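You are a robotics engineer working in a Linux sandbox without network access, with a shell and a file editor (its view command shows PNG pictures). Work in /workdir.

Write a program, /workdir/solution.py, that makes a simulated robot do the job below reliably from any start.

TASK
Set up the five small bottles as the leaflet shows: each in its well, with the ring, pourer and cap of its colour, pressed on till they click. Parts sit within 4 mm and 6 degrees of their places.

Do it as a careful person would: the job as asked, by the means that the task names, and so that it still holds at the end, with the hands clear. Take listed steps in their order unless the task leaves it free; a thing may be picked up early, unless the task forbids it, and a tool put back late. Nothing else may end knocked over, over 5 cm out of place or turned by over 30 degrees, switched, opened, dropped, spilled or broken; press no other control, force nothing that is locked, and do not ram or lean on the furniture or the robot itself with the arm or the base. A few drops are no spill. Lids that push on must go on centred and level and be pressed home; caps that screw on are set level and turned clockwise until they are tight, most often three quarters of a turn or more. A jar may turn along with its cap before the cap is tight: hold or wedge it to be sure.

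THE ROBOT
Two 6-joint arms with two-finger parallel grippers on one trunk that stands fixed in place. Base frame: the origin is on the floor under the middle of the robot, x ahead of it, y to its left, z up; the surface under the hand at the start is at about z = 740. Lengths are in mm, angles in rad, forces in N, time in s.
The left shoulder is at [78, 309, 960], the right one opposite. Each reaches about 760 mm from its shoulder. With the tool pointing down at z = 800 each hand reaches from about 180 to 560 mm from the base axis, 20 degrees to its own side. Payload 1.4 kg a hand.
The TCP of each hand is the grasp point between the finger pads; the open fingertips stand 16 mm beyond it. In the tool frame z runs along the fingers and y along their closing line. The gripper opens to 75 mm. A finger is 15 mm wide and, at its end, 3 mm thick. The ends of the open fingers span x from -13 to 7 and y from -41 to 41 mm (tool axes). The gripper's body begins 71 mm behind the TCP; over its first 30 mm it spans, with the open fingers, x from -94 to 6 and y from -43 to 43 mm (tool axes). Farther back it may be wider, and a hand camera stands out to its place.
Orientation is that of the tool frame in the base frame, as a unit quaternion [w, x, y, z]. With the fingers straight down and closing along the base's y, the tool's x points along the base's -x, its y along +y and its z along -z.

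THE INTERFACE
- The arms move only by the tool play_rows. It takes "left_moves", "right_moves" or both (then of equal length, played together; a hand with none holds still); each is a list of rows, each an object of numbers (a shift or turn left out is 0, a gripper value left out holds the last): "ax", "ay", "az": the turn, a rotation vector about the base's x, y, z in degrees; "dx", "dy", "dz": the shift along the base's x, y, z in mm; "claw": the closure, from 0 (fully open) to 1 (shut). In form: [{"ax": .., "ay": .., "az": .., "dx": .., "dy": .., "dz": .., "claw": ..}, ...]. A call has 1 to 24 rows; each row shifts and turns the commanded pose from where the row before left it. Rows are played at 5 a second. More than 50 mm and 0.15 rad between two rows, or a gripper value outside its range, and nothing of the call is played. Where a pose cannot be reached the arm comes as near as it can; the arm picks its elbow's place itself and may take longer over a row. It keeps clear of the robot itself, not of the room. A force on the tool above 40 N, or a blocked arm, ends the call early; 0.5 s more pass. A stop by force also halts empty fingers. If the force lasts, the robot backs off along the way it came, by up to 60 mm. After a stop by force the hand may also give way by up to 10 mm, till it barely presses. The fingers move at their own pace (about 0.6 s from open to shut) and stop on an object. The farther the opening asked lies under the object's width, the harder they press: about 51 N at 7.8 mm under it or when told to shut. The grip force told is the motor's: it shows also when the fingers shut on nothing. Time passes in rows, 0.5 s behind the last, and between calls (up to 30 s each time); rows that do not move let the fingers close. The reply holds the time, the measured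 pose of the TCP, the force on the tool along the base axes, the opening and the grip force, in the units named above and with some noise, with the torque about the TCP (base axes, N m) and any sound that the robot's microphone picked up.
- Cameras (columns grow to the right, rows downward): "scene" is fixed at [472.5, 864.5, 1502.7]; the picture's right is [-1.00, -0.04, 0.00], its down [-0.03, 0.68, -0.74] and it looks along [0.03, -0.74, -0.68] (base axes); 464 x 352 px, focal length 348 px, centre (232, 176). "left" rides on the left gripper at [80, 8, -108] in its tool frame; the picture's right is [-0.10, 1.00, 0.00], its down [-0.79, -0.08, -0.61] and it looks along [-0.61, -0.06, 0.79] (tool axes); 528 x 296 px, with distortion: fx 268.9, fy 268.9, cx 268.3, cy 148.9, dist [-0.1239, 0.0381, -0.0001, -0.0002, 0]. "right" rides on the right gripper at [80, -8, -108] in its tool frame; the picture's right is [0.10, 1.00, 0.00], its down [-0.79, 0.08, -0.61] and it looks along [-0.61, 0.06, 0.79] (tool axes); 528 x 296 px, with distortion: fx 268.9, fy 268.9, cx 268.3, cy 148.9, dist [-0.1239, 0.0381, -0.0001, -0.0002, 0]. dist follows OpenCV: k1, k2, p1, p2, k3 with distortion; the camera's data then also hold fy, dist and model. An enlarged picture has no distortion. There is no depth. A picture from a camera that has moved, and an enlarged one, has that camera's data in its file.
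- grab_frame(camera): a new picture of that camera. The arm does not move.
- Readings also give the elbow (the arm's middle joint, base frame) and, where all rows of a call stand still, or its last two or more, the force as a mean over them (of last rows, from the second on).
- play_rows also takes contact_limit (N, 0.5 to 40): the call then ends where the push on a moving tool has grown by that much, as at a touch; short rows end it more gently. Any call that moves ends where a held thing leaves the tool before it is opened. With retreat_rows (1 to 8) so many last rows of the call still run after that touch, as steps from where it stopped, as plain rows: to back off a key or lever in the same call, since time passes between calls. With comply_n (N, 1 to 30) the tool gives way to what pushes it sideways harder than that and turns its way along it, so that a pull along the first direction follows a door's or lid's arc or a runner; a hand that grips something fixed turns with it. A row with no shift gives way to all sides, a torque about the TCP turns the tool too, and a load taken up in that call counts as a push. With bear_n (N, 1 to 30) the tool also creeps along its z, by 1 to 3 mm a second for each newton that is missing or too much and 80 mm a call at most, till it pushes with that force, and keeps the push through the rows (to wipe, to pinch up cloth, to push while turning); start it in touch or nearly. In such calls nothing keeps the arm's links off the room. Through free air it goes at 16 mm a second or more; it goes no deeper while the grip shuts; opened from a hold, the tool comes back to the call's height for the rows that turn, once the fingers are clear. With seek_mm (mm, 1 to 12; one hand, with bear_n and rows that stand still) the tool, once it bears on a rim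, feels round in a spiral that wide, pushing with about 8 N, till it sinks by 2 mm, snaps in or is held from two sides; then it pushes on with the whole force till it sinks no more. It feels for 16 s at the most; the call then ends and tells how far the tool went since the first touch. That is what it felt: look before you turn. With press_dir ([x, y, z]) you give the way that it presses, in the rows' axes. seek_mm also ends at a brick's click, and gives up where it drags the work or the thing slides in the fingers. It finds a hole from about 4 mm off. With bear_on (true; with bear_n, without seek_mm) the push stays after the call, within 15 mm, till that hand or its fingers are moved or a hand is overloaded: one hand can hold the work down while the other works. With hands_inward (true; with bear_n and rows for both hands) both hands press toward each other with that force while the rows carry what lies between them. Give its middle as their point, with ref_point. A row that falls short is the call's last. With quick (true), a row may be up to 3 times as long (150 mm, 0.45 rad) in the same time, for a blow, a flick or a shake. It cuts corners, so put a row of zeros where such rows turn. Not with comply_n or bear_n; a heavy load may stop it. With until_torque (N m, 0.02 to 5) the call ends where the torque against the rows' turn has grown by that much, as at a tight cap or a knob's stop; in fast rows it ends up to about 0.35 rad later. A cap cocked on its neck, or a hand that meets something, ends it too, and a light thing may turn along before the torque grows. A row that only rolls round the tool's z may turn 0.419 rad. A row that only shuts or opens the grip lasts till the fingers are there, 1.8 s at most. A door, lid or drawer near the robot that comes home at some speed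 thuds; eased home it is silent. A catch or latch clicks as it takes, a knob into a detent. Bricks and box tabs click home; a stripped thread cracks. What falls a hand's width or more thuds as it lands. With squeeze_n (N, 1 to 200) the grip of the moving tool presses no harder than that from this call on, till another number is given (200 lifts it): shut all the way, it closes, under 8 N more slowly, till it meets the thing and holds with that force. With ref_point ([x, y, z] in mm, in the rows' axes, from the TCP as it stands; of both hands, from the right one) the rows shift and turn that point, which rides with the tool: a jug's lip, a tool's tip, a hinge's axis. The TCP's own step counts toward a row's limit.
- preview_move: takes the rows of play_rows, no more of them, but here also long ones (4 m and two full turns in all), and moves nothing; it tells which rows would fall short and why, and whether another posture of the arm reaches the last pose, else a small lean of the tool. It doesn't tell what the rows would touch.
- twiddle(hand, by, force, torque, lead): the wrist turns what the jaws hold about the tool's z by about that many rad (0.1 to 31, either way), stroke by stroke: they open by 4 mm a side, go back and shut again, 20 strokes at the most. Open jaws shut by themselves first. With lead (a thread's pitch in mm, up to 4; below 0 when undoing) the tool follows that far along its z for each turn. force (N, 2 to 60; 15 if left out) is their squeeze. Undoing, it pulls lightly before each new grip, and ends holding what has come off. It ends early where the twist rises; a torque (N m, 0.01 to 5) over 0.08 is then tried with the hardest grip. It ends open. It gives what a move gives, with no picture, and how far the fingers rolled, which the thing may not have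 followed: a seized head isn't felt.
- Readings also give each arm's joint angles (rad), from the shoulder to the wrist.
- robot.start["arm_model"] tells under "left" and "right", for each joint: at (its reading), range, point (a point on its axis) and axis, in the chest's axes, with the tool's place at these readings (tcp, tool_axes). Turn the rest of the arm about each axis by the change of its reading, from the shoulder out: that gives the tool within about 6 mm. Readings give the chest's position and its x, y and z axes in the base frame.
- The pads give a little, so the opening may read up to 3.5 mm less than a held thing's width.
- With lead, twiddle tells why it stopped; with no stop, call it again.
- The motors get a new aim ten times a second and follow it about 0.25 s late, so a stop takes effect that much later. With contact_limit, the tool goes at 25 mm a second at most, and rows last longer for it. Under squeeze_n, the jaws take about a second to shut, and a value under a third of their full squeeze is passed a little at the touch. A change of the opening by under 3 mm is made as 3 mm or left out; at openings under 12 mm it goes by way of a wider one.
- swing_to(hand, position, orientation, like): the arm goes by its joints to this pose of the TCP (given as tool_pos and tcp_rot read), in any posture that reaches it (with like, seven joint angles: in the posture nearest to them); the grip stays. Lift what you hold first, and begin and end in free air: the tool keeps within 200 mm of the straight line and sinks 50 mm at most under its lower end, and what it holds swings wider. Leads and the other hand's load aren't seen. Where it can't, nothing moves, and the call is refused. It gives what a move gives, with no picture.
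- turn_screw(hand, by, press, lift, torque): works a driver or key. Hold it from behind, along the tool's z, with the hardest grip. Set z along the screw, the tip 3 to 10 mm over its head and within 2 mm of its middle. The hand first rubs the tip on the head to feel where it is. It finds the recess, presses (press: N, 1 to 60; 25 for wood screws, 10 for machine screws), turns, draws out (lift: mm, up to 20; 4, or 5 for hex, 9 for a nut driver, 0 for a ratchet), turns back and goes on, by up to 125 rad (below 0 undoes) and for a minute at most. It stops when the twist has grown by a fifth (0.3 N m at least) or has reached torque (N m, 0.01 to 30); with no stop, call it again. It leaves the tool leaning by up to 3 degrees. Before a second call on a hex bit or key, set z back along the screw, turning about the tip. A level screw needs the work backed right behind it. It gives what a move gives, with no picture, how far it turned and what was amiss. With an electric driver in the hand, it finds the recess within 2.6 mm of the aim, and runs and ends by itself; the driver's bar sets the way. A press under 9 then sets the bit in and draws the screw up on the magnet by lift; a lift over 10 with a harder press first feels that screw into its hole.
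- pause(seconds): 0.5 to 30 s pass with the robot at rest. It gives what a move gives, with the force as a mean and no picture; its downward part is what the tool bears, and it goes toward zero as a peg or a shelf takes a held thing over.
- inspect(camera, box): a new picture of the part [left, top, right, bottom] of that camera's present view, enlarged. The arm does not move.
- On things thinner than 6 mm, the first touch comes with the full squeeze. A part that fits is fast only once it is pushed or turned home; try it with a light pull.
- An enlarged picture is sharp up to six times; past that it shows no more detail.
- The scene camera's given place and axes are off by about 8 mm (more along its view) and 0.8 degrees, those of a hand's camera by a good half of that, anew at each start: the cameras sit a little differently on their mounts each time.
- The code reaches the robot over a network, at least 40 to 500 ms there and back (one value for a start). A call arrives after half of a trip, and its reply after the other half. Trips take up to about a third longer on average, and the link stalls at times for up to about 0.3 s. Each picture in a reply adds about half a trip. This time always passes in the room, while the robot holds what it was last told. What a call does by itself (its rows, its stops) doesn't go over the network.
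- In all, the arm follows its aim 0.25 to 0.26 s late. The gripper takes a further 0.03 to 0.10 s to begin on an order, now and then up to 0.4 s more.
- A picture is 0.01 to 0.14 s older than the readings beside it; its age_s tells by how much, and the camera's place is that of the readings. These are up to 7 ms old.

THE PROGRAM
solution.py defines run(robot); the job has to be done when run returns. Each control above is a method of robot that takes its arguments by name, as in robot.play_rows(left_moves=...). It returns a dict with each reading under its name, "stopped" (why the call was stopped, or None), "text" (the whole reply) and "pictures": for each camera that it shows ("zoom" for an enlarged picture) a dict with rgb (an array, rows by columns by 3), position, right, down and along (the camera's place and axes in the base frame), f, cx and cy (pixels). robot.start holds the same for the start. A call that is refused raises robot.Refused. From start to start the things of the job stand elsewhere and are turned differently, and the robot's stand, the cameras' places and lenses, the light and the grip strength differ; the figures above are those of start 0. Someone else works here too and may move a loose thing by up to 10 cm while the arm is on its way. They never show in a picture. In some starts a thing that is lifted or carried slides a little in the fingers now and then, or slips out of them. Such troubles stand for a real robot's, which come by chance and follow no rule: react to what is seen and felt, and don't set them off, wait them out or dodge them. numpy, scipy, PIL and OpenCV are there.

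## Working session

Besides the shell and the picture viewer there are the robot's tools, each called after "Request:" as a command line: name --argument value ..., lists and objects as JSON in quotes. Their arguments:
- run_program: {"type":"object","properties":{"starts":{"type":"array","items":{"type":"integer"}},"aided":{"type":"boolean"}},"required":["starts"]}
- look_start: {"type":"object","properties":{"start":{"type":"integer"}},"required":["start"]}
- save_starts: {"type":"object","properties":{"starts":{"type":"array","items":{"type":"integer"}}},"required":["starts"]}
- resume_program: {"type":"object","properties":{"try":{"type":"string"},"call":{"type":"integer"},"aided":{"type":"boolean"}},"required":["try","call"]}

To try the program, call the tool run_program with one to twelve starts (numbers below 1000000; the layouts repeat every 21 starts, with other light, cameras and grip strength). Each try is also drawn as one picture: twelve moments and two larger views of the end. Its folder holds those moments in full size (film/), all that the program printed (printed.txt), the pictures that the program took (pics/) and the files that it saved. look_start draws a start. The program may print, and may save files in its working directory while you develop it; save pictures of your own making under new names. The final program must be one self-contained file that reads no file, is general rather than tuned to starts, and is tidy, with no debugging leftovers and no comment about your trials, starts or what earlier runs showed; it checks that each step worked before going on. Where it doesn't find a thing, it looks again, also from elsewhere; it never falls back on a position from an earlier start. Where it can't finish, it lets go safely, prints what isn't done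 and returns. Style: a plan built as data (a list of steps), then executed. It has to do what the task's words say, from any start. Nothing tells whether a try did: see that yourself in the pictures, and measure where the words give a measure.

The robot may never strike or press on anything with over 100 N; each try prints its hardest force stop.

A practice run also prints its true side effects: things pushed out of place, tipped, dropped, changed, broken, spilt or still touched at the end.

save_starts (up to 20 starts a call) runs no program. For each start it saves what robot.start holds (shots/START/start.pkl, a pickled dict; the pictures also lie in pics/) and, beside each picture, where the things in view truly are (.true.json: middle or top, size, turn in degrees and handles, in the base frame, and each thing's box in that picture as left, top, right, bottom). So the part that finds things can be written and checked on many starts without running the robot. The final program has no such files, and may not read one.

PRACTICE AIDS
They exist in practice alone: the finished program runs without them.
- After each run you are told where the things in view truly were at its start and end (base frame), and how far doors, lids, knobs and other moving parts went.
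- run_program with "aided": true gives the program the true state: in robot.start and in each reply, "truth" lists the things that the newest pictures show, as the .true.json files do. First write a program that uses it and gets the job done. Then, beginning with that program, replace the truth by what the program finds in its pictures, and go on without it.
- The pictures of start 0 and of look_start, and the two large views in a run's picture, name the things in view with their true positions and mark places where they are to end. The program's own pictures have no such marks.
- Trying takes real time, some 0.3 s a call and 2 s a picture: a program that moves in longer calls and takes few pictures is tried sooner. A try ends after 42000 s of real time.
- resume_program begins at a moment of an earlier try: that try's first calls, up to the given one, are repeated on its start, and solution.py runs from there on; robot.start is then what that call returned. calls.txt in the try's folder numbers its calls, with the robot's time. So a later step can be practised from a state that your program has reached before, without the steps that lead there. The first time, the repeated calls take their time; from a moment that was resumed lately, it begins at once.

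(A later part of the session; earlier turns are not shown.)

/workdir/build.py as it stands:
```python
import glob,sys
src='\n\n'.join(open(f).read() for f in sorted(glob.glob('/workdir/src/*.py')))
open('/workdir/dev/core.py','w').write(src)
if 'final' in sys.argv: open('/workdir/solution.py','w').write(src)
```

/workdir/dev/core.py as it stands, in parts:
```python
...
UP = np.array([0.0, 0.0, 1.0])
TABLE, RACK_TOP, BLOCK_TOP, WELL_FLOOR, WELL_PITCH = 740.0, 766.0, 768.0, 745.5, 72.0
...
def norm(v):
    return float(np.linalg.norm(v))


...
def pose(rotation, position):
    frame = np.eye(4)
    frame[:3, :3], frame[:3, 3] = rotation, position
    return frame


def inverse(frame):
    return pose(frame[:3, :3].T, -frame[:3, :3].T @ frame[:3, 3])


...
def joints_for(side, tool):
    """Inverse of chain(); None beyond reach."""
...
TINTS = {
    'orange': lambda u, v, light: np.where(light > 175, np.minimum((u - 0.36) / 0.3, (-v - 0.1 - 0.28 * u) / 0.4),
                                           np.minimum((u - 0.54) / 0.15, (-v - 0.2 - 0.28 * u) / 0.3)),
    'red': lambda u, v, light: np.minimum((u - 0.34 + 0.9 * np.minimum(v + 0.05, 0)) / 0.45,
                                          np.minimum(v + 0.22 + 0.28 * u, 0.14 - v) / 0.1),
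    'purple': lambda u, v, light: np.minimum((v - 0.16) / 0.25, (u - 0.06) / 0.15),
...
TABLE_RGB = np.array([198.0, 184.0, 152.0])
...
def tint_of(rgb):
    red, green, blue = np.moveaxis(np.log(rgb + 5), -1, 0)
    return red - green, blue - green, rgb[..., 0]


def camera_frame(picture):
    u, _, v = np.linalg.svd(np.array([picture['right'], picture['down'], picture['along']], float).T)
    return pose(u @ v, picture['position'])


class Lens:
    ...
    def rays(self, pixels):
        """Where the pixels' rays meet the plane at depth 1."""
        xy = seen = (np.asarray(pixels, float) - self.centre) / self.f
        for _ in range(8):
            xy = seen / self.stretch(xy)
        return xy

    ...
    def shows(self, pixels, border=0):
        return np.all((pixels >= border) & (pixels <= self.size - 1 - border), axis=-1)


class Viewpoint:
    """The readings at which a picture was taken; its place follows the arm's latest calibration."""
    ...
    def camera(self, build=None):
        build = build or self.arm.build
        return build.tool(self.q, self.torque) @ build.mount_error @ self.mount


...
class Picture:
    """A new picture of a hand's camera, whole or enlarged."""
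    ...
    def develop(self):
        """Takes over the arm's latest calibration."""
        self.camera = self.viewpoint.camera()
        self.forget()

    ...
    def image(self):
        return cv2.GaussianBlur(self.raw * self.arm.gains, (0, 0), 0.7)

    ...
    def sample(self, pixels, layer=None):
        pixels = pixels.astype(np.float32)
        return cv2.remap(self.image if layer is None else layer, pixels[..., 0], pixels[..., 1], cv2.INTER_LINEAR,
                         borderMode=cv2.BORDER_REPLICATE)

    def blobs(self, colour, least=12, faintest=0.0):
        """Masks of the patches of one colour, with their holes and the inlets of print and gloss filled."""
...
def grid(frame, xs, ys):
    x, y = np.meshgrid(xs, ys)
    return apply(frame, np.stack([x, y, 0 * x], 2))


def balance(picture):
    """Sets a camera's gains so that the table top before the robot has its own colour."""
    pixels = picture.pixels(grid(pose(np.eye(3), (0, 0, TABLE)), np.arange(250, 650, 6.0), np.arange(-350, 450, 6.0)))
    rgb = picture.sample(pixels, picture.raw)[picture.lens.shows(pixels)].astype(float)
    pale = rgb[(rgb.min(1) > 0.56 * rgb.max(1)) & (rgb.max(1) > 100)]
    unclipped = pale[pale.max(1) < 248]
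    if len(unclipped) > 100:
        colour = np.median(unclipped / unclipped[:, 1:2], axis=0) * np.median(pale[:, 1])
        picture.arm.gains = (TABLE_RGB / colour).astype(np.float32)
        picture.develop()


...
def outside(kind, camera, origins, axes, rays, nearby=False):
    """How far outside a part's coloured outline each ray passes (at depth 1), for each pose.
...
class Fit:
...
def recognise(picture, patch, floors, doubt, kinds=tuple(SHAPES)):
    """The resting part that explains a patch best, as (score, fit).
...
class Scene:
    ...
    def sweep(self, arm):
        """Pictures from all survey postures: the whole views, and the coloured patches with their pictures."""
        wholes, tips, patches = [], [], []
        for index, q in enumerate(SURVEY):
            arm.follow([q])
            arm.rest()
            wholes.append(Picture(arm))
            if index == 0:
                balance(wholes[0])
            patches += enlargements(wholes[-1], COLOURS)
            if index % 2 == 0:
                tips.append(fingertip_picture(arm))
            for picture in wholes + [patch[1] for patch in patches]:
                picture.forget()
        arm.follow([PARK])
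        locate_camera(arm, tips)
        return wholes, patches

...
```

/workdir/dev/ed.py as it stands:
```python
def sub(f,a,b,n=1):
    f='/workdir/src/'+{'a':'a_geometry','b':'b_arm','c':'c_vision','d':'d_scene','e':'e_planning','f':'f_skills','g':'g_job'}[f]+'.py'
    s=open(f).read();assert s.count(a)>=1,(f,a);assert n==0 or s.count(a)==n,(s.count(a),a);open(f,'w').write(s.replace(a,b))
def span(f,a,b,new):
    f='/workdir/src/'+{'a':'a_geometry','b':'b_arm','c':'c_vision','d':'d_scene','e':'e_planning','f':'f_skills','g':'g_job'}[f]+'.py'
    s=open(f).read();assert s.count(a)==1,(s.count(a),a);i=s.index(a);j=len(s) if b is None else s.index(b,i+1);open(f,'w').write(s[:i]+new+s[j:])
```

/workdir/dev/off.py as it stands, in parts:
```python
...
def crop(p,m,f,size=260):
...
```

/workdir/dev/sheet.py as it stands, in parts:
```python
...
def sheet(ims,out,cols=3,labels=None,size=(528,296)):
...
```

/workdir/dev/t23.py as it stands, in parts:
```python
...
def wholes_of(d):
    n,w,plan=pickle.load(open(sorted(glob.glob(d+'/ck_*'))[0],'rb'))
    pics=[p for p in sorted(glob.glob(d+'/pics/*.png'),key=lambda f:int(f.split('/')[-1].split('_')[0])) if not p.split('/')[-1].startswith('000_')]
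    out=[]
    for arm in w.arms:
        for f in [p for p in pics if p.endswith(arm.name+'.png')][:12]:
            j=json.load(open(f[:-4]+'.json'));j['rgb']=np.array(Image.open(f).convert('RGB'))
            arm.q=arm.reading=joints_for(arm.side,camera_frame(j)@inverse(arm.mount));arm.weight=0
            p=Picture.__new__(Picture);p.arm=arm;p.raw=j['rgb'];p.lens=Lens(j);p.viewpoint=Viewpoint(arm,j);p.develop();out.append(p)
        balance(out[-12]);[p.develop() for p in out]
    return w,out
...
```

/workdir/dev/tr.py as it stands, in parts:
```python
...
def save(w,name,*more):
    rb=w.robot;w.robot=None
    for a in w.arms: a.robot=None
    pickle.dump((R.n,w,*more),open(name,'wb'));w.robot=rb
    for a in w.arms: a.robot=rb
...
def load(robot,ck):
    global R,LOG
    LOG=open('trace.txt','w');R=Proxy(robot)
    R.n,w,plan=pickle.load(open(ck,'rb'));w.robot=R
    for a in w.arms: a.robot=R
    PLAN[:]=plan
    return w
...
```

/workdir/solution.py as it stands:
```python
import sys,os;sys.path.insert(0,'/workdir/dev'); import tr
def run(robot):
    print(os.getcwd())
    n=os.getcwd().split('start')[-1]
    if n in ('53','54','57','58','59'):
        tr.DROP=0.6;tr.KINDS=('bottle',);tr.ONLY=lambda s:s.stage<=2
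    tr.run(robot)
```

View /workdir/pics/sheet.png

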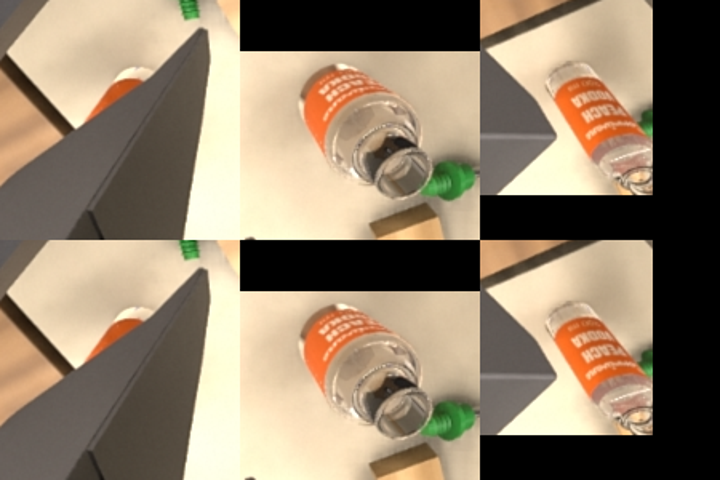

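View /workdir/runs/061_start54/film.png

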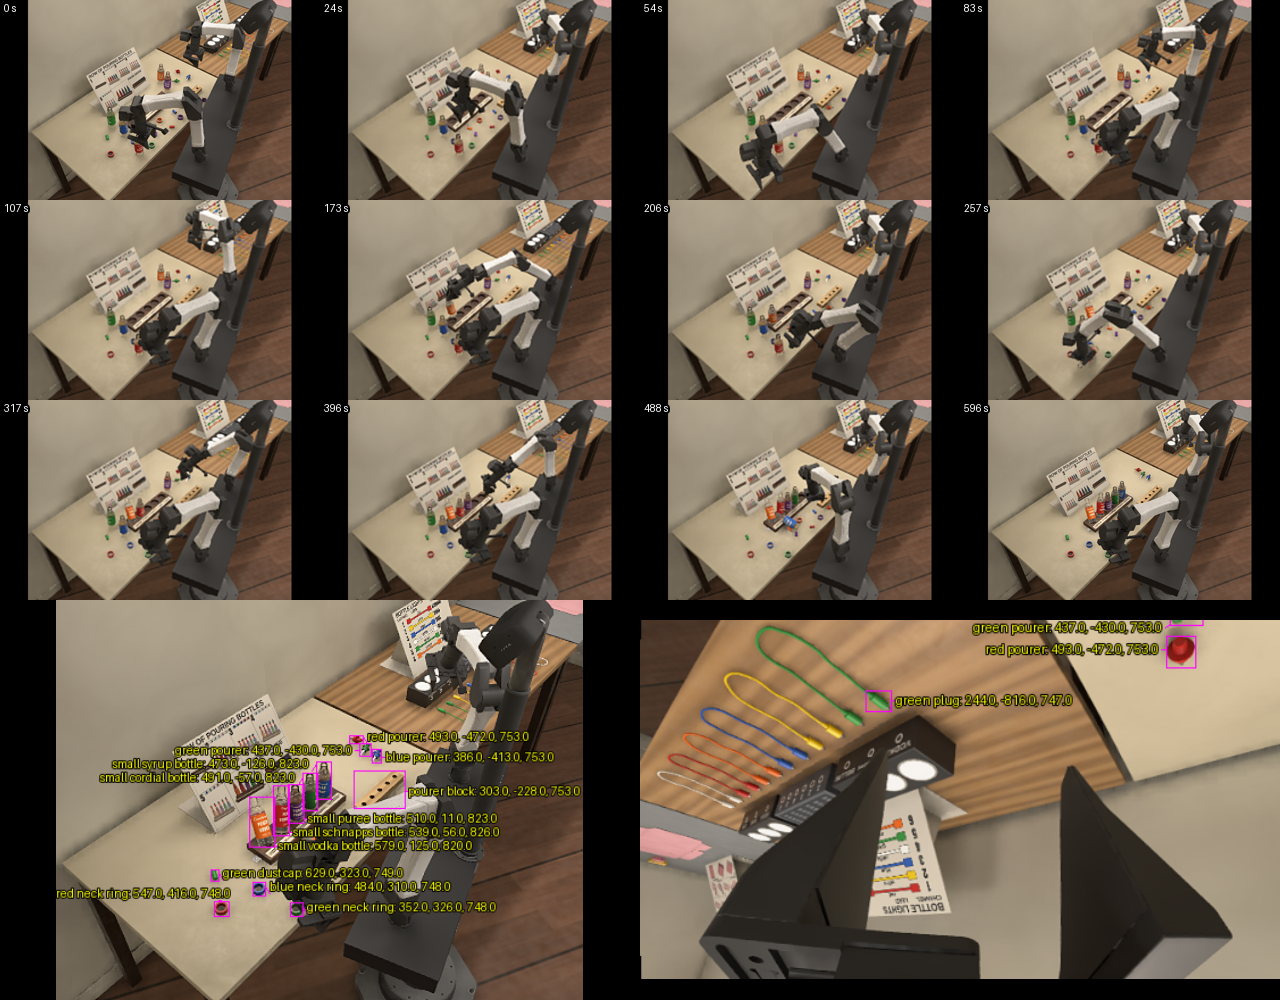

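```bash
cd /workdir/dev && cat > e1.py <<'EOF'
from ed import *
span('c','def balance(picture):','FAN = ','''def balance(pictures):
    """Sets a camera's gains so that the table top before the robot has its own colour."""
    points, samples = grid(pose(np.eye(3), (0, 0, TABLE)), np.arange(250, 650, 6.0), np.arange(-350, 450, 6.0)), []
    for picture in pictures:
        pixels = picture.pixels(points)
        rgb = picture.sample(pixels, picture.raw)[picture.lens.shows(pixels)].astype(float)
        samples.append(rgb[(rgb.min(1) > 0.62 * rgb.max(1)) & (rgb.max(1) > 100)])
    unclipped = np.vstack([rgb[rgb.max(1) < 248] for rgb in samples])
    if min(len(samples[0]), len(unclipped)) > 100:
        colour = np.median(unclipped / unclipped[:, 1:2], axis=0) * np.median(samples[0][:, 1])
        pictures[0].arm.gains = (TABLE_RGB / colour).astype(np.float32)


''')
sub('d','''            if index == 0:
                balance(wholes[0])
''','''            balance(wholes)
''')
EOF
python3 e1.py; cd ..; python3 build.py; cd dev; sed -i 's/balance(out\[-12\])/balance(out[-12:])/' t23.py; cat > t29.py <<'EOF'
# colour statistics of the parts in the survey pictures
from t23 import *
np.set_printoptions(precision=2)
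col=sys.argv[1];kind=sys.argv[2]
for r in sys.argv[3:]:
    w,P=wholes_of('/workdir/runs/'+r);f=w.scene.things.get((kind,col))
    if f is None: f=Fit('bottle',np.array([263,-244,740.]),UP)
    s=''
    for arm in w.arms:
        V=[]
        for p in P:
            if p.arm is not arm or not p.lens.shows(p.pixels(f.middle),10) or norm(f.middle-p.camera[:3,3])>600: continue
            x,y=p.pixels(f.middle).astype(int);px=np.stack(np.meshgrid(np.arange(x-40,x+40),np.arange(y-40,y+40)),2).reshape(-1,2);px=px[p.lens.shows(px)]
            ins=outside(kind,p.camera,f.origin,f.axis,p.lens.rays(px))[0]<-0.004;c=p.image[px[ins,1],px[ins,0]];u,v,l=tint_of(c)
            ok=(u>0.3)&(l>40)
            if ok.sum()>40:
                st=TINTS[col](u,v,l)[ok];top=u[ok]>=np.percentile(u[ok],70);V.append([np.median(u[ok][top]),np.median(v[ok][top]),np.median(l[ok][top]),np.mean(st>0),np.mean(st>1)])
        if V: V=np.array(V);s+=' | %s g%s n%d %s worst core %.2f'%(arm.name[0],arm.gains,len(V),np.median(V,0),V[:,4].min())
    print(r[-2:],s)
EOF
python3 t29.py orange bottle $(cd ../runs; ls -d 061* 051* 048*)
```

```text
23  | l g[1.02 1.03 1.03] n1 [  0.82  -1.25 141.81   0.78   0.47] worst core 0.47 | r g[1.16 1.23 1.29] n4 [  0.77  -1.06 162.61   0.74   0.4 ] worst core 0.14
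24  | l g[0.93 0.94 0.97] n2 [  0.76  -1.05 181.09   0.81   0.37] worst core 0.25 | r g[0.99 0.98 0.98] n8 [  0.79  -1.18 198.89   0.97   0.7 ] worst core 0.40
25  | r g[1.16 1.12 1.05] n3 [  0.79  -1.02 157.83   0.71   0.4 ] worst core 0.25
27  | l g[1.02 1.01 0.99] n1 [  0.66  -0.71 168.68   0.64   0.09] worst core 0.09 | r g[1.4  1.35 1.31] n6 [  0.81  -1.25 212.31   0.94   0.65] worst core 0.58
29  | l g[0.96 0.97 0.96] n3 [  0.8   -1.2  185.87   0.93   0.76] worst core 0.76 | r g[0.94 1.05 1.1 ] n7 [  0.75  -0.94 194.41   0.91   0.33] worst core 0.16
30  | l g[1.01 1.03 1.04] n2 [  0.82  -1.17 167.     0.89   0.7 ] worst core 0.68 | r g[1.09 1.14 1.17] n8 [  0.8   -1.17 191.94   0.94   0.56] worst core 0.46
32  | l g[0.97 0.98 0.97] n2 [  0.78  -1.06 166.73   0.88   0.41] worst core 0.41 | r g[1.3  1.27 1.21] n8 [  0.79  -1.12 210.91   0.92   0.47] worst core 0.29
34  | l g[1.   1.04 1.06] n1 [  0.74  -0.94 167.37   0.83   0.31] worst core 0.31 | r g[0.98 0.99 0.96] n6 [  0.78  -1.05 192.53   0.87   0.53] worst core 0.00
36  | l g[0.86 0.84 0.84] n1 [  0.81  -1.13 176.98   0.95   0.75] worst core 0.75 | r g[0.97 0.91 0.89] n6 [  0.74  -0.85 203.91   0.91   0.26] worst core 0.13
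37  | l g[0.89 0.88 0.86] n3 [  0.8   -1.18 160.27   0.83   0.56] worst core 0.49 | r g[0.98 0.95 0.91] n7 [  0.77  -1.01 183.68   0.92   0.37] worst core 0.13
38  | l g[1.02 0.99 0.97] n1 [  0.62  -0.67 172.73   0.59   0.09] worst core 0.09 | r g[1.33 1.3  1.29] n8 [  0.79  -1.09 205.92   0.89   0.44] worst core 0.30
39  | l g[0.91 0.9  0.87] n1 [  0.77  -0.96 175.88   0.9    0.34] worst core 0.34 | r g[1.16 1.19 1.16] n6 [  0.82  -1.18 221.47   0.96   0.72] worst core 0.33
40  | l g[1.08 1.07 1.03] n1 [  0.8   -1.11 171.37   0.86   0.48] worst core 0.48 | r g[1.27 1.25 1.19] n7 [  0.81  -1.16 203.31   0.95   0.66] worst core 0.00
42  | l g[0.98 0.96 0.94] n3 [  0.77  -0.99 159.62   0.79   0.36] worst core 0.36 | r g[1.14 1.19 1.2 ] n7 [  0.78  -1.13 223.32   0.93   0.45] worst core 0.00
46  | r g[0.74 0.76 0.74] n3 [  0.75  -0.94 177.52   0.67   0.37] worst core 0.20
52  | l g[0.81 0.81 0.83] n3 [  0.8   -1.07 150.7    0.86   0.55] worst core 0.35 | r g[1.07 1.06 1.06] n5 [  0.79  -1.12 164.06   0.84   0.62] worst core 0.18
53  | l g[0.91 0.94 1.  ] n2 [  0.76  -0.98 158.88   0.68   0.27] worst core 0.26 | r g[0.98 1.01 1.01] n8 [  0.79  -1.14 171.32   0.78   0.47] worst core 0.30
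54  | l g[0.89 0.95 0.98] n1 [  0.69  -0.83 157.31   0.58   0.15] worst core 0.15 | r g[1.3  1.31 1.31] n8 [  0.81  -1.23 215.09   0.93   0.69] worst core 0.21
56  | l g[1.02 0.95 0.86] n3 [  0.82  -1.13 152.99   0.9    0.77] worst core 0.74 | r g[1.1  1.11 1.08] n8 [  0.76  -0.92 171.76   0.84   0.33] worst core 0.05
57  | l g[0.92 0.9  0.85] n1 [  0.81  -1.12 160.13   0.9    0.73] worst core 0.73 | r g[1.15 1.17 1.14] n6 [  0.74  -0.92 195.97   0.91   0.33] worst core 0.26
58  | l g[0.86 0.83 0.79] n3 [  0.81  -1.13 132.48   0.82   0.57] worst core 0.52 | r g[1.02 1.   0.97] n7 [  0.78  -0.98 163.2    0.8    0.36] worst core 0.08
59  | l g[0.78 0.76 0.71] n1 [  0.64  -0.67 162.87   0.48   0.07] worst core 0.07 | r g[1.1  1.11 1.07] n7 [  0.77  -1.01 226.59   0.9    0.43] worst core 0.21
```

```bash
cd /workdir; grep -v "refind\|alt d\|last look" runs/061_start54/trace.txt | cut -c1-170 | sed -n '1,75p'
```

```text
 154   120 rack [502.2  14.6] -104.57581576506374 lost []
 154   120 ===== fit ('bottle', 'orange') real 174
 154   120 pick ('bottle', 'orange') right 70 c0.7 gap42 
 158   155  measure bottle [ 553.  -298.1  740. ] ax [  0   0 100] mis 0.24 cov 174 was [ 553.1 -297.5  740. ]
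 166   164  reached err [0.3 0.5 0.6] turn 0.4
 167   166    shut 24.5
 169   168  picked gap 24.5 bottle [136.1   1.5  52.7] ax [-94  -1 -33] mis 0.30 cov 72
 169   168 put_in
 173   175  sight [0. 0. 0.] held bottle [135.8   1.   52.6] ax [-94  -1 -34] mis 0.28 cov 72
 181   182  hover [ 0.8  0.4 31.6] lean 8.1 
 185   192  lowered True [ 0.8 -0.4 -1.5]
 191   198  inspect right bottle [539.6 151.7 745.1] ax [  0   0 100] mis 0.28 cov 170 off [ 1.2 -2.3 -0.4]
 191   198 ===== fit ('bottle', 'red') real 223
 191   198 pick ('bottle', 'red') left 50 c0.0 gap42 
 196   207  measure bottle [397.7 327.4 740. ] ax [  0   0 100] mis 0.06 cov 228 was [397.9 329.9 740. ]
 202   214  reached err [1.  0.3 0.4] turn 0.2
 203   215    shut 24.5
 205   217  picked gap 24.5 bottle [110.3   1.4  97.4] ax [-77  -1 -64] mis 0.16 cov 101
 205   217 put_in
 206   222    >> heard: thud
 207   223 DROPPED ('bottle', 'red') row 20 at [ 534.8  122.1 1032.7] inland 269
 207   223    give up was stopped: test drop q [20.7 25.1 51.2 52.  89.4 -0.3] tool [ 535.5  123.2 1116.9] gap 0.0
 207   223 !! the red bottle: the left arm was stopped: test drop
 210   227 search ('bottle', 'red')
 215   232  found bottle [340.4 209.2 765. ] ax [98 22  0] mis 0.13 cov 229
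 215   232 pick ('bottle', 'red') left 90 c7.0 gap68 relay
 219   237  measure bottle [340.4 207.6 765. ] ax [98 21  0] mis 0.09 cov 225 was [340.4 209.2 765. ]
 223   240  drift [-0.4  1.9 -0. ]
 225   243  reached err [ 0.3  0.5 -0.2] turn 0.4
 226   245    shut 48.1
 227   246  picked gap 48.1 bottle [67.2  0.   3.5] ax [-100    0   -1] mis 1.00 cov 0
 227   246 put_down
 235   259  left at bottle [422.3 322.5 765. ] ax [12 99  0] mis 1.00 cov 0
 235   259 pick ('bottle', 'red') left 70 c0.8 gap42 
 239   263  measure bottle [422.  323.3 765. ] ax [11 99  0] mis 0.11 cov 213 was [422.3 322.5 765. ]
 246   271  reached err [ 0.1 -0.2  0.9] turn 0.2
 247   272    shut 24.3
 249   274  picked gap 23.9 bottle [137.2  -0.7  52.2] ax [-95   0 -32] mis 0.03 cov 88
 249   274 put_in
 253   286  sight [0. 0. 0.] held bottle [121.3   0.3  86.6] ax [-83  -1 -55] mis 0.04 cov 89
 258   294  hover [ 2.1 -0.7 33.4] lean 7.6 
 262   303  lowered True [-2.6 -1.   1.7]
 268   309  inspect left bottle [518.2  83.4 744.9] ax [ -1   0 100] mis 0.10 cov 238 off [-2.1 -0.8 -0.6]
 268   309 ===== fit ('bottle', 'purple') real 331
 268   309 pick ('bottle', 'purple') right 50 c0.0 gap42 
 273   318  measure bottle [ 473.4 -237.5  740. ] ax [  0   0 100] mis 0.21 cov 193 was [ 472.5 -238.9  740. ]
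 278   324  reached err [-0.2  0.8  0.1] turn 0.2
 279   325    shut 24.5
 281   328  picked gap 24.5 bottle [111.4  -0.7  96.4] ax [-77   0 -64] mis 0.37 cov 81
 281   328 put_in
 283   331 DROPPED ('bottle', 'purple') row 4 at [ 523.7 -156.3  890. ] inland 327
 283   331    give up was stopped: test drop q [ 15.7  13.1 104.2   9.9  87.4  -1. ] tool [ 518.8 -157.7  974.3] gap 0.0
 283   331 !! the purple bottle: the right arm was stopped: test drop
 286   334 search ('bottle', 'purple')
 302   348  found bottle [ 597.1 -237.4  765. ] ax [  -1 -100    0] mis 0.29 cov 216
 302   348 pick ('bottle', 'purple') right 80 c4.8 gap68 
 306   356  measure bottle [ 596.1 -236.6  765. ] ax [  -2 -100    0] mis 0.32 cov 185 was [ 597.1 -237.4  765. ]
 312   363  reached err [0.7 0.4 1.6] turn 0.5
 313   365    shut 24.5
 315   366  picked gap 24.1 bottle [142.4   0.5  31.4] ax [-99   0 -16] mis 0.23 cov 69
 315   366 put_in
 319   377  sight [0. 0. 0.] held bottle [124.3   0.8  82.7] ax [-86  -1 -50] mis 0.49 cov 81
 320   383  hover [ 1.4  1.3 31.4] lean 7.8 
 324   392  lowered True [-1.4  0.2 -1.3]
 330   398  inspect right bottle [500.4  15.4 745.5] ax [  0   0 100] mis 0.30 cov 169 off [-1.8  0.9 -0. ]
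 330   398 ===== fit ('bottle', 'green') real 417
 330   398 pick ('bottle', 'green') left 50 c0.0 gap42 
 335   408  measure bottle [648.8 219.6 740. ] ax [  0   0 100] mis 0.27 cov 182 was [648.5 222.3 740. ]
 339   411 !! the green bottle: it is not before the fingers
 339   411 pick ('bottle', 'green') left 50 c0.0 gap42 
 343   416  measure bottle [649.3 221.7 740. ] ax [  0   0 100] mis 0.30 cov 175 was [648.8 219.6 740. ]
 352   426  reached err [ 0.8 -0.1  0.7] turn 0.5
 353   427    shut 24.1
 355   429  picked gap 24.1 bottle [109.4  -0.   97.8] ax [-76   0 -65] mis 1.00 cov 0
 355   429 put_in
```

```bash
cd /workdir; ls runs/061_start54/film; python3 - <<'EOF'
from PIL import Image
import glob,numpy as np
fs=sorted(glob.glob('/workdir/runs/061_start54/film/*.png'))[6:12]
ims=[Image.open(f).convert('RGB') for f in fs];print(ims[0].size)
W,H=ims[0].size
t=[np.array(i.crop((int(W*.25),int(H*.35),int(W*.65),int(H*.8))).resize((420,358))) for i in ims]
Image.fromarray(np.vstack([np.hstack(t[:3]),np.hstack(t[3:])])).save('/workdir/pics/sheet.png')
EOF
grep -v "refind\|alt d\|last look" runs/061_start54/trace.txt | cut -c1-170 | sed -n '76,125p'
```

```text
00_0s.png
01_24s.png
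02_54s.png
03_83s.png
04_107s.png
05_173s.png
06_206s.png
07_257s.png
08_317s.png
09_396s.png
10_488s.png
11_596s.png
(640, 400)
 359   438  sight [0. 0. 0.] held bottle [112.2   0.3  98. ] ax [-77   0 -64] mis 0.24 cov 85
 367   445  hover [ 2.1 -1.5 33.3] lean 7.7 
 371   454  lowered True [-3.7  2.6 -1.1]
 377   461  inspect left bottle [482.4 -55.  744.8] ax [  0   0 100] mis 0.27 cov 197 off [-1.7  0.1 -0.7]
 377   461 ===== fit ('bottle', 'blue') real 479
 377   461 pick ('bottle', 'blue') left 50 c0.2 gap42 
 381   465  measure bottle [545.4 247.7 740. ] ax [  0   0 100] mis 0.12 cov 206 was [546.1 248.8 740. ]
 385   468  drift [-0.2 -1.6 -0. ]
 387   471  reached err [ 0.5 -0.1  0.7] turn 0.2
 388   473    shut 24.5
 390   475  picked gap 24.5 bottle [111.1  -0.4  97.7] ax [-77   0 -64] mis 0.12 cov 99
 390   475 put_in
 391   480    >> heard: thud
 392   481 DROPPED ('bottle', 'blue') row 20 at [ 496.9   73.  1060.3] inland 240
 392   481    give up was stopped: test drop q [28.1 23.6 46.8 56.8 90.5 -0.6] tool [ 496.3   74.3 1145.2] gap 0.0
 392   481 !! the blue bottle: the left arm was stopped: test drop
 395   485 search ('bottle', 'blue')
 406   495  found bottle [370.5 133.6 765. ] ax [ 99 -14   0] mis 0.34 cov 180
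 406   495 pick ('bottle', 'blue') left 120 c7.4 gap68 relay
 410   501  measure bottle [367.2 129.4 765. ] ax [100 -10   0] mis 0.44 cov 131 was [370.5 133.6 765. ]
 414   504 !! the blue bottle: it is not before the fingers
 414   504 pick ('bottle', 'blue') left 120 c8.2 gap68 relay
 418   508  measure bottle [364.1 130.1 765. ] ax [100  -9   0] mis 0.34 cov 115 was [367.2 129.4 765. ]
 425   515  reached err [ 0.9 -0.2  0.4] turn 0.4
 426   517    shut 47.3
 427   518  picked gap 47.3 bottle [ 57.2  -0.  -29.4] ax [-87   0  49] mis 1.00 cov 0
 427   518 put_down
 436   538  left at bottle [422.3 322.5 765. ] ax [12 99  0] mis 1.00 cov 0
 436   538 pick ('bottle', 'blue') left 70 c0.8 gap42 
 440   543  measure bottle [427.6 323.2 765. ] ax [13 99  0] mis 0.14 cov 207 was [422.3 322.5 765. ]
 442   544  measure bottle [427.6 323.2 765. ] ax [13 99  0] mis 0.14 cov 204 was [427.6 323.2 765. ]
 450   552  reached err [ 0.6 -0.6 -0.9] turn 0.7
 451   554    shut 24.5
 453   556  picked gap 23.9 bottle [136.2  -0.9  55.2] ax [-95   0 -33] mis 0.14 cov 80
 453   556 put_in
 458   570  sight [0. 0. 0.] held bottle [121.6   0.4  92.8] ax [-82  -1 -57] mis 0.21 cov 88
 461   576  hover [ 0.6 -1.5 32.7] lean 7.7 
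 465   586  lowered True [-1.3  0.2 -1.4]
 471   592  inspect left bottle [ 466.  -123.3  745.1] ax [  0   0 100] mis 0.15 cov 223 off [ 0.   1.5 -0.4]
 472   596 !! Not done: the orange ring, the red ring, the purple ring, the green ring, the blue ring, the orange pourer, the red pourer, the purple pourer, the green pou
```

View /workdir/pics/sheet.png

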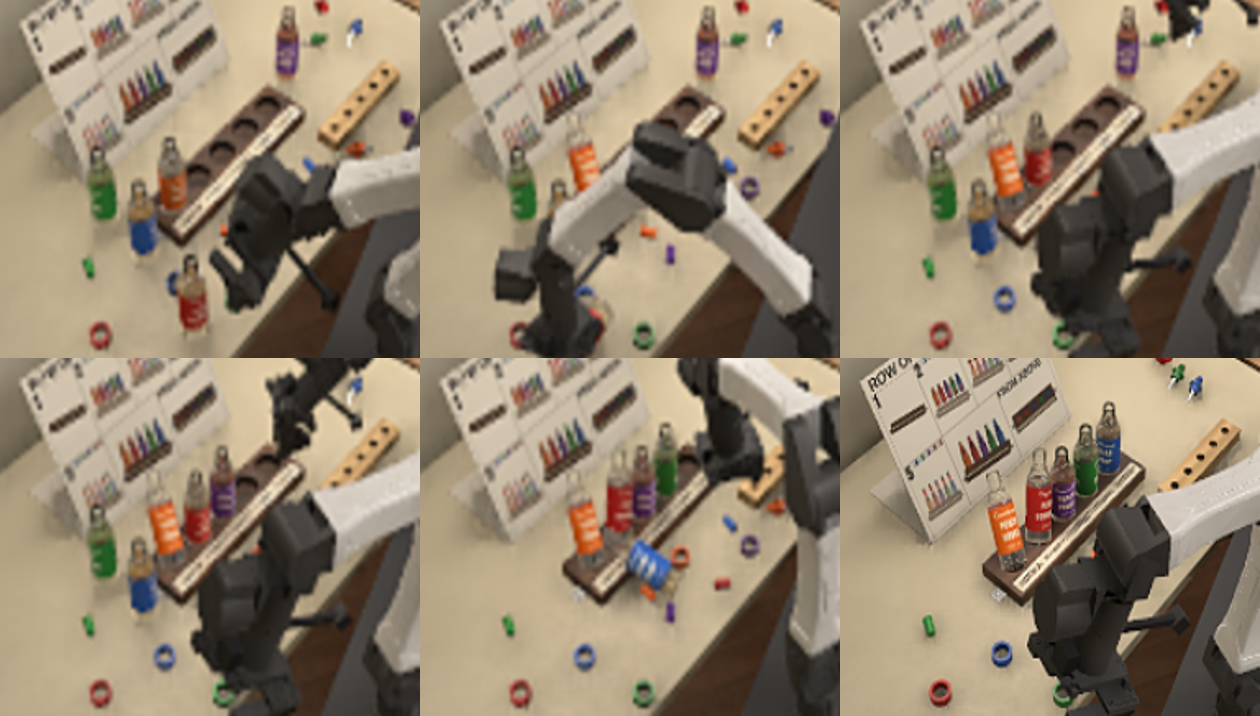

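```bash
cd /workdir/runs; for d in 03[3-9]* 04* 05* 06*; do [ -f $d/calls.txt ] || continue; n=$(wc -l < $d/calls.txt); [ $n -gt 700 ] && echo -n "$d:$n "; done; echo; grep -h -H "left the tool\|slipped out" 0{3,4,5,6}*/printed.txt | cut -c1-150
```

```text
033_start1:1638 033_start12:1321 037_start21:819 037_start22:1142 037_start26:1159 037_start28:1124 037_start31:1232 037_start35:1083 048_start23:1116 048_start24:1167 048_start25:1166 048_start27:1151 048_start29:1087 048_start30:1165 051_start32:1626 051_start34:1251 051_start36:1220 051_start37:1178 051_start38:1194 051_start39:1139 051_start40:1151 051_start42:7005 052_start32:1160 052_start37:1230 052_start38:1180 052_start39:1017 052_start42:1191 052_start47:1120 052_start51:1164 052_start63:1255 054_start63:941 055_start63:947 056_start63:942 057_start63:950 058_start33:1152 058_start43:1156 058_start44:2340 058_start45:1139 059_start46:1189 059_start48:1809 059_start49:1285 059_start50:1165 059_start52:2470 059_start53:1655 059_start55:1234 059_start56:2666 060_start46:731 061_start46:2195 061_start52:1194 061_start56:1141 061_start58:716 061_start59:1605 
048_start27/printed.txt:[431] the purple ring: the right arm was stopped: stopped in row 8 (right hand): the held thing left the tool; the commanded p
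051_start32/printed.txt:[413] the red bottle: the left arm was stopped: stopped in row 3 (left hand): the held thing left the tool; the commanded pose
051_start36/printed.txt:[710] the green pourer: the right arm was stopped: stopped in row 4 (right hand): the held thing left the tool; the commanded 
052_start42/printed.txt:[678] the purple pourer: the right arm was stopped: stopped in row 1 (right hand): the held thing left the tool; the commanded
053_start47/printed.txt:[206] the red bottle: the left arm was stopped: stopped in row 6 (left hand): the held thing left the tool; the commanded pose
058_start44/printed.txt:the orange bottle: the left arm was stopped: stopped in row 4 (left hand): the held thing left the tool; the commanded pose is
058_start44/printed.txt:the red cap: the left arm was stopped: stopped in row 5 (left hand): the held thing left the tool; the commanded pose is now t
059_start56/printed.txt:[228] the red bottle: the left arm was stopped: stopped in row 5 (left hand): the held thing left the tool; the commanded pose
059_start56/printed.txt:[1201] the purple bottle: the left arm was stopped: stopped in row 5 (left hand): the held thing left the tool; the commanded 
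061_start53/printed.txt:[222] the red bottle: the left arm was stopped: stopped in row 6 (left hand): the held thing left the tool; the commanded pose
061_start56/printed.txt:[592] the red pourer: the right arm was stopped: stopped in row 20 (right hand): the held thing left the tool; the commanded p
```

```bash
cd /workdir; f(){ grep -E "pick \(|left at|measure|!!|drag|DROPPED|found|picked" runs/$1/trace.txt | awk -v a=$2 -v b=$3 '$1>=a && $1<=b' | cut -c1-4,11-150 | sed 's/ mis .*was/ was/; s/ mis 1.00 cov 0//; s/bottle//'; }; f 061_start53 200 360; echo; f 061_start58 274 700
```

```text
 200 DROPPED ('', 'red') row 22 at [ 581.2  270.2 1016.2] inland 285
 200 !! the red : the left arm was stopped: test drop
 209  found  [463.1 270.8 765. ] ax [-64 -77   0] mis 0.13 cov 246
 209 pick ('', 'red') left 90 c12.2 gap68 relay
 213  measure  [464.2 271.8 765. ] ax [-63 -78   0] was [463.1 270.8 765. ]
 221  picked gap 48.6  [68.2 -0.   2.3] ax [-100    0    0]
 222    >> stopped in row 6 (left hand): the held thing left the tool; the commanded pose is now the measured one
 222    give up was stopped: stopped in row 6 (left hand): the held thing left the tool; the commanded pose is now the measured one q [  19.8   
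 222 !! the red : the left arm was stopped: stopped in row 6 (left hand): the held thing left the tool; the commanded pose is now the meas
 231  found  [468.  263.8 765. ] ax [-80 -60   0] mis 0.18 cov 177
 231 pick ('', 'red') left -90 c18.7 gap68 relay
 235  measure  [467.9 267.1 765. ] ax [-80 -60   0] was [468.  263.8 765. ]
 244  picked gap 48.2  [-69.1  -0.    1.4] ax [100   0   0]
 253  left at  [456.2 604.8 765. ] ax [ 77 -63   0]
 253 drag
 257  measure  [457.2 605.9 765. ] ax [ 77 -64   0] was [456.2 604.8 765. ]
 269 drag
 273  measure  [433.2 612.4 765. ] ax [ 68 -73   0] was [389.6 630.5 765. ]
 275  measure  [433.3 612.4 765. ] ax [ 68 -73   0] was [433.2 612.4 765. ]
 291 drag
 295  measure  [444.1 628.6 765. ] ax [ 69 -73   0] was [453.6 647.5 765. ]
 297  measure  [444.3 628.5 765. ] ax [ 69 -73   0] was [444.1 628.6 765. ]
 310 !! the red : it comes to lie no better
 310 pick ('', 'red') left 90 c14.6 gap68 relay
 314  measure  [473.4 633.8 765. ] ax [ 68 -74   0] was [484.8 628.5 765. ]
 316  measure  [473.4 633.6 765. ] ax [ 68 -74   0] was [473.4 633.8 765. ]
 331  picked gap 49.0  [68.4 -0.   4.4] ax [-100    0    0]
 341  left at  [550.1 521.1 765. ] ax [-72  70   0]
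 341 pick ('', 'red') left 60 c1.1 gap68 
 345  measure  [547.4 520.5 765. ] ax [-72  69   0] was [550.1 521.1 765. ]
 355  picked gap 24.1  [127.3  -0.9  74.6] ax [-88   1 -47] mis 0.03 cov 96

 274 DROPPED ('', 'green') row 2 at [626.1 567.  920.2] inland 203
 274 !! the green : the left arm was stopped: test drop
 281  found  [581.9 539.5 765. ] ax [-98 -19   0] mis 0.06 cov 236
 281 drag
 285  measure  [583.2 539.6 765. ] ax [-98 -17   0] was [581.9 539.5 765. ]
 298 drag
 302  measure  [595.8 568.6 765. ] ax [-88 -47   0] was [623.7 539.6 765. ]
 304  measure  [595.9 568.5 765. ] ax [-88 -47   0] was [595.8 568.6 765. ]
 317 drag
 322  measure  [629.1 586.  765. ] ax [-87 -49   0] was [634.  582.3 765. ]
 324  measure  [629.2 586.  765. ] ax [-87 -49   0] was [629.1 586.  765. ]
 339 drag
 344  measure  [659.  605.7 765. ] ax [-87 -49   0] was [660.2 612.  765. ]
 346  measure  [659.  605.7 765. ] ax [-87 -49   0] was [659.  605.7 765. ]
 361 !! the green : it comes to lie no better
 361 drag
 365  measure  [659.6 602.3 765. ] ax [-86 -50   0] was [697.1 591.8 765. ]
 367  measure  [660.5 603.  765. ] ax [-86 -50   0] was [659.6 602.3 765. ]
 369  measure  [660.6 603.  765. ] ax [-87 -50   0] was [660.5 603.  765. ]
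 381 drag
 386  measure  [671.3 611.2 765. ] ax [-92 -40   0] was [680.9 638.1 765. ]
 388  measure  [671.7 611.3 765. ] ax [-92 -40   0] was [671.3 611.2 765. ]
 398 !! the green : the left arm met something
 401 drag
 405  measure  [671.8 610.3 765. ] ax [-91 -42   0] was [671.7 611.3 765. ]
 420 drag
 424  measure  [652.  644.6 765. ] ax [-90 -43   0] was [651.6 645.4 765. ]
 436 drag
 440  measure  [635.6 661.  765. ] ax [-96 -28   0] was [544.  644.6 765. ]
 442  measure  [635.7 661.  765. ] ax [-96 -28   0] was [635.6 661.  765. ]
 456 drag
 461  measure  [613.7 674.3 765. ] ax [-100    6    0] was [553.  730.5 765. ]
 463  measure  [613.9 674.8 765. ] ax [-100    6    0] was [613.7 674.3 765. ]
 482 !! the green : it comes to lie no better
 482 pick ('', 'green') left -90 c11.1 gap68 relay
 486  measure None was [559.9 581.3 765. ]
 488 !! the green : it is not where it was
 488 pick ('', 'blue') left 50 c0.0 gap42 
 492  measure  [629.1 448.9 740. ] ax [  0   0 100] was [627.  449.9 740. ]
 504  picked gap 24.0  [111.8   0.3  98.6] ax [-76   0 -64] mis 0.06 cov 125
 506 DROPPED ('', 'blue') row 14 at [ 604.8  301.5 1045.4] inland 206
 506 !! the blue : the left arm was stopped: test drop
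 514  found  [746.8 388.9 765. ] ax [-47  88   0] mis 0.05 cov 245
 514 drag
 518  measure  [748.8 389.7 765. ] ax [-46  89   0] was [746.8 388.9 765. ]
 536 pick ('', 'blue') left 80 c8.5 gap35 relay
 540  measure  [699.8 418.4 765. ] ax [-36  93   0] was [693.6 436.  765. ]
 542  measure  [700.  418.3 765. ] ax [-36  93   0] was [699.8 418.4 765. ]
 543 !! the blue : it lies differently now
 543 pick ('', 'blue') left 90 c14.2 gap68 relay
 547  measure  [700.1 416.9 765. ] ax [-36  93   0] was [700.  418.3 765. ]
 553 !! the blue : the left arm did not arrive
 556 pick ('', 'blue') left -90 c14.9 gap68 relay
 561  measure  [702.2 422.  765. ] ax [-37  93   0] was [700.1 416.9 765. ]
 563  measure  [702.2 422.  765. ] ax [-37  93   0] was [702.2 422.  765. ]
 580  picked gap 48.8  [-69.6  -0.   10. ] ax [100   0   1]
 588  left at  [542.4 424.3 765. ] ax [-59  80   0]
 588 pick ('', 'blue') left 60 c1.2 gap35 
 593  measure  [533.  414.8 765. ] ax [-59  81   0] was [542.4 424.3 765. ]
 595  measure  [532.9 414.8 765. ] ax [-59  81   0] was [533.  414.8 765. ]
 607  picked gap 24.1  [124.9   0.9  77.9] ax [-87  -1 -50] mis 0.21 cov 101
 628 drag
 632  measure  [602.6 652.9 765. ] ax [-87 -50   0] was [602.8 651.1 765. ]
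 651 pick ('', 'green') left -90 c8.3 gap68 relay
 655  measure  [503.4 579.6 765. ] ax [-89 -46   0] was [519.9 583.5 765. ]
 657  measure  [503.5 579.5 765. ] ax [-89 -46   0] was [503.4 579.6 765. ]
 673  picked gap 49.0  [-67.9   0.    1.7] ax [100   0   0]
 681  left at  [542.4 424.3 765. ] ax [-59  80   0]
 681 pick ('', 'green') left 60 c0.8 gap42 
 686  measure  [545.8 424.3 765. ] ax [-60  80   0] was [542.4 424.3 765. ]
 695  picked gap 24.0  [126.9   1.8  77.2] ax [-88  -1 -47] mis 0.08 cov 107
```

```bash
cd /workdir/dev; cat >> t23.py <<'EOF'
EOF
cat > t30.py <<'EOF'
# recognition of a part in a run's pictures: t30.py run first last colour kind x y z
from t23 import *
def pictures_of(d,w,a,b):
    out=[];arm=None
    for f in sorted(glob.glob(d+'/pics/*.png'),key=lambda f:int(f.split('/')[-1].split('_')[0])):
        n=int(f.split('/')[-1].split('_')[0]);j=json.load(open(f[:-4]+'.json'))
        if not a<=n<=b or f.endswith('scene.png'): continue
        j['rgb']=np.array(Image.open(f).convert('RGB'))
        cands=[(arm,joints_for(arm.side,camera_frame(j)@inverse(arm.mount))) for arm in w.arms if f.endswith(('zoom.png',arm.name+'.png'))]
        cands=[(x,q) for x,q in cands if q is not None]
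        if f.endswith('zoom.png') and out: cands=sorted(cands,key=lambda c:c[0] is not out[-1].arm)
        arm,q=cands[0];arm.q=arm.reading=q;arm.weight=0
        p=Picture.__new__(Picture);p.n=n;p.arm=arm;p.raw=j['rgb'];p.lens=Lens(j);p.viewpoint=Viewpoint(arm,j);p.develop();out.append(p)
    return out
if __name__=='__main__':
    d='/workdir/runs/'+sys.argv[1];n,w,plan=pickle.load(open(sorted(glob.glob(d+'/ck_*'))[0],'rb'));col,kind=sys.argv[4:6];pt=np.array(list(map(float,sys.argv[6:9])));tiles=[]
    for p in pictures_of(d,w,int(sys.argv[2]),int(sys.argv[3])):
        px=p.pixels(pt)
        if not p.lens.shows(px,10): continue
        x,y=px.astype(int)
        for k in p.blobs(col,100):
            if k[max(y-25,0):y+25,max(x-25,0):x+25].any():
                s=''
                for doubt in (2.5,30):
                    sc,f=recognise(p,k,w.scene.floors,doubt,(kind,))
                    if f: s+=' | %.2f %s %s'%(sc,f.origin+77*f.axis,(f.axis*100).round())
                print(p.n,p.arm.name[0],'%.0f'%p.lens.f,s);im=p.raw.copy();im[(k>0)^ndimage.binary_erosion(k)]=(0,0,255);tiles.append(cv2.resize(im,(396,222)))
    tiles=tiles[:9];tiles+=[tiles[0]*0]*(-len(tiles)%3)
    Image.fromarray(np.vstack([np.hstack(tiles[i:i+3]) for i in range(0,len(tiles),3)])).save('/workdir/pics/sheet.png')
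EOF
ls ../runs/061_start59/pics | sed -n '170,176p'; python3 t30.py 061_start59 60 200 orange bottle 589 -15 785
```

```text
1045_zoom.png
1046_zoom.json
1046_zoom.png
1049_left.json
1049_left.png
104_zoom.json
104_zoom.pngTraceback (most recent call last):
  File "/workdir/dev/t30.py", line 28, in <module>
    tiles=tiles[:9];tiles+=[tiles[0]*0]*(-len(tiles)%3)
                            ~~~~~^^^
IndexError: list index out of range
```

View /workdir/pics/sheet.png

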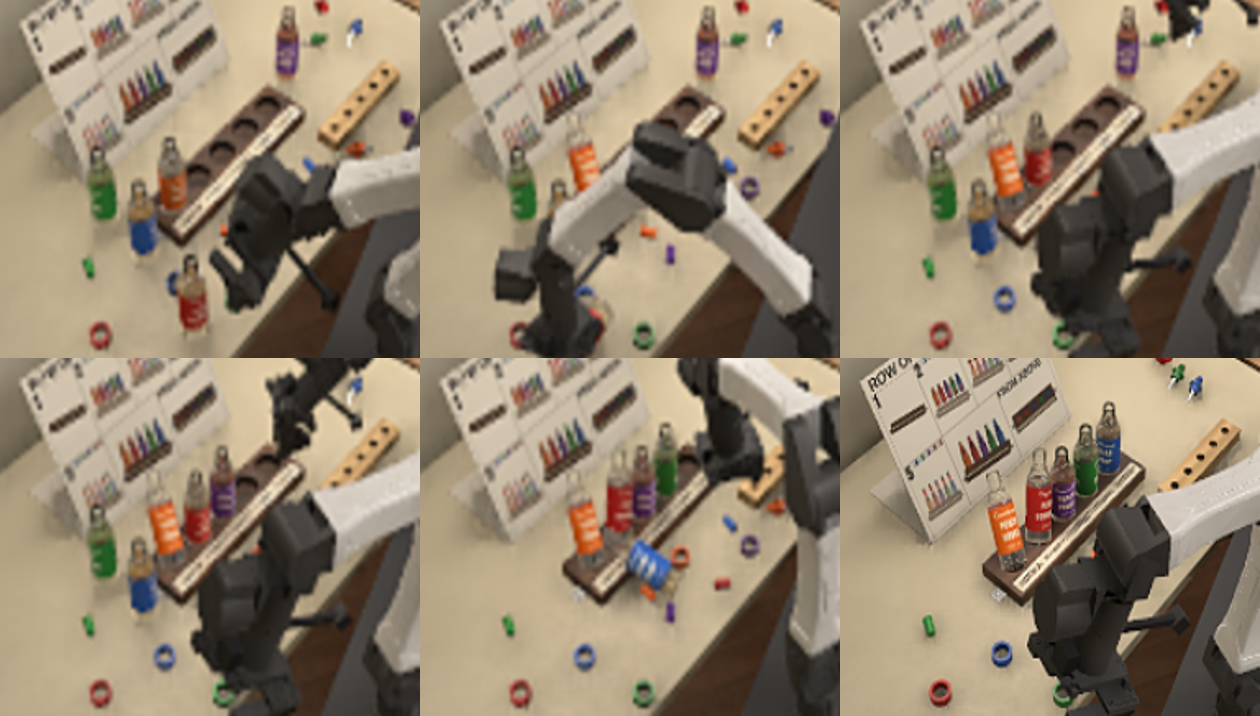

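```bash
cd /workdir/dev; python3 t30.py 061_start59 172 398 orange bottle 589 -15 785
```

```text
201 l 269  | 0.04 [611.5 -64.4 764.8] [  -2. -100.    0.] | 0.51 [631.4 -63.3 714. ] [-63.  77.   1.]
202 l 1031  | 0.15 [639.1 -40.9 765.8] [85. 53. -0.] | 0.46 [594.8 -70.6 757.2] [-94.  16.  29.]
207 r 269  | 0.15 [602.  -65.9 765.6] [-47. -88.  -0.] | 0.23 [598.3 -50.2 791.1] [-29.  11.  95.]
209 r 1063  | 0.40 [594.9 -40.2 767.5] [-99.  15.   0.] | 0.95 [565.8 -50.9 787.9] [-95.  -6.  29.]
213 l 269 
214 l 976 
220 r 269  | 0.34 [600.7 -55.1 765.7] [64. 77.  0.] | 0.30 [600.  -54.6 772.9] [63. 77. 11.]
221 r 1024  | 0.42 [601.9 -34.7 764.5] [-96.  27.   0.] | 0.87 [567.1 -50.4 786.4] [-96.  -6.  28.]
227 l 269  | 0.47 [583.2 -22.9 763.6] [-46.  89.   1.] | 0.52 [582.1 -20.1 764.1] [-46.  89.   6.]
228 l 958  | 0.25 [596.2 -66.3 765.6] [-93. -36.   0.] | 0.50 [576.5 -62.  774.9] [-96.  -7.  28.]
240 l 269  | 0.09 [608.8 -27.5 765. ] [-69.  73.  -0.] | 0.35 [689.8 -65.6 691.5] [ 75. -66.  -7.]
241 l 1018  | 0.40 [604.1 -56.  763.4] [-96. -26.   0.] | 0.79 [573.9 -53.1 780.3] [-96.  -5.  29.]
261 l 269  | 0.29 [583.7 -21.3 763.5] [-78.  62.   1.] | 0.46 [610.1 -37.7 740.7] [-77.  64.   4.]
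262 l 912  | -0.02 [569.3 -15.5 816.9] [ -0.  -0. 100.] | 0.18 [628.4 -62.  770.6] [-12.  -7.  99.]
277 r 269  | 0.29 [581.  -31.3 765.1] [-97.  24.   0.] | 0.28 [609.9  -7.7 740. ] [-88.  47.  -1.]
278 r 908  | 0.41 [596.1 -39.4 768.6] [-97.  25.   0.] | 0.86 [565.  -51.6 787.7] [-95.  -6.  29.]
286 l 269  | 0.36 [617.9 -55.6 763.3] [64. 77.  0.] | 0.53 [ 628.5 -133.7  731.4] [-83. -56.  -3.]
287 l 906  | 0.48 [596.4 -78.4 765.7] [-73. -68.   0.] | 0.69 [594.9 -94.3 760. ] [-95. -17.  24.]
293 r 923 
297 r 269  | 0.09 [618.3 -46.1 763.8] [59. 81.  0.] | 0.09 [632.1 -35.3 753.6] [57. 82.  9.]
298 r 910  | 0.35 [628.4 -42.8 766.2] [ 98. -19.  -0.] | 0.92 [564.5 -49.8 788.4] [-95.  -6.  30.]
330 l 269  | 0.31 [593.2 -63.1 764.9] [-95. -30.  -0.] | 0.63 [619.5 -95.1 722.8] [-94. -32.  11.]
331 l 1058  | 0.45 [595.2 -65.1 764.3] [-94. -34.   0.] | 0.77 [578.8 -62.9 772.8] [-96.  -9.  25.]
346 r 269  | 0.26 [586.6 -69.8 765. ] [-49. -87.  -0.] | 0.23 [570.5 -89.1 791.7] [-49. -87.  -7.]
347 r 693  | 0.52 [619.9 -43.  766.7] [ 98. -21.  -0.] | 0.87 [565.6 -51.5 787.9] [-96.  -6.  29.]
350 r 269  | 0.10 [606.7 -51.3 765.3] [-96. -27.   0.] | 0.14 [643.6 -57.4 729.3] [-93. -35.   3.]
352 r 1029  | 0.37 [603.3 -51.5 764.6] [-98. -21.   0.] | 0.81 [568.7 -49.7 784.3] [-95.  -5.  29.]
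361 l 269  | 0.13 [595.2 -62.3 764.4] [-37. -93.   0.] | 0.37 [ 640.3 -118.8  702. ] [-62. -78. -10.]
362 l 718  | 0.38 [592.5 -64.7 764.6] [-93. -36.   0.] | 0.65 [594.8 -83.3 750.1] [-96. -18.  21.]
366 r 269  | 0.21 [593.7 -65.8 764.5] [-43. -90.   0.] | 0.19 [597.6 -60.5 761.6] [-39. -92.  -8.]
367 r 1014  | 0.47 [589.1 -42.2 769.8] [-99.  15.   0.] | 0.86 [565.8 -51.5 787.8] [-95.  -6.  29.]
371 l 269  | 0.31 [594.4 -28.2 761.4] [-70.  71.   1.] | 0.41 [599.8 -30.1 753.6] [-72.  69.   8.]
372 l 951  | 0.39 [629.9 -51.3 763.1] [94. 35. -0.] | 0.76 [576.8 -57.2 776.6] [-96.  -6.  28.]
387 r 921  | 0.41 [595.  -39.7 767.5] [-99.  16.   0.] | 0.93 [565.5 -50.7 788.1] [-95.  -6.  30.]
```

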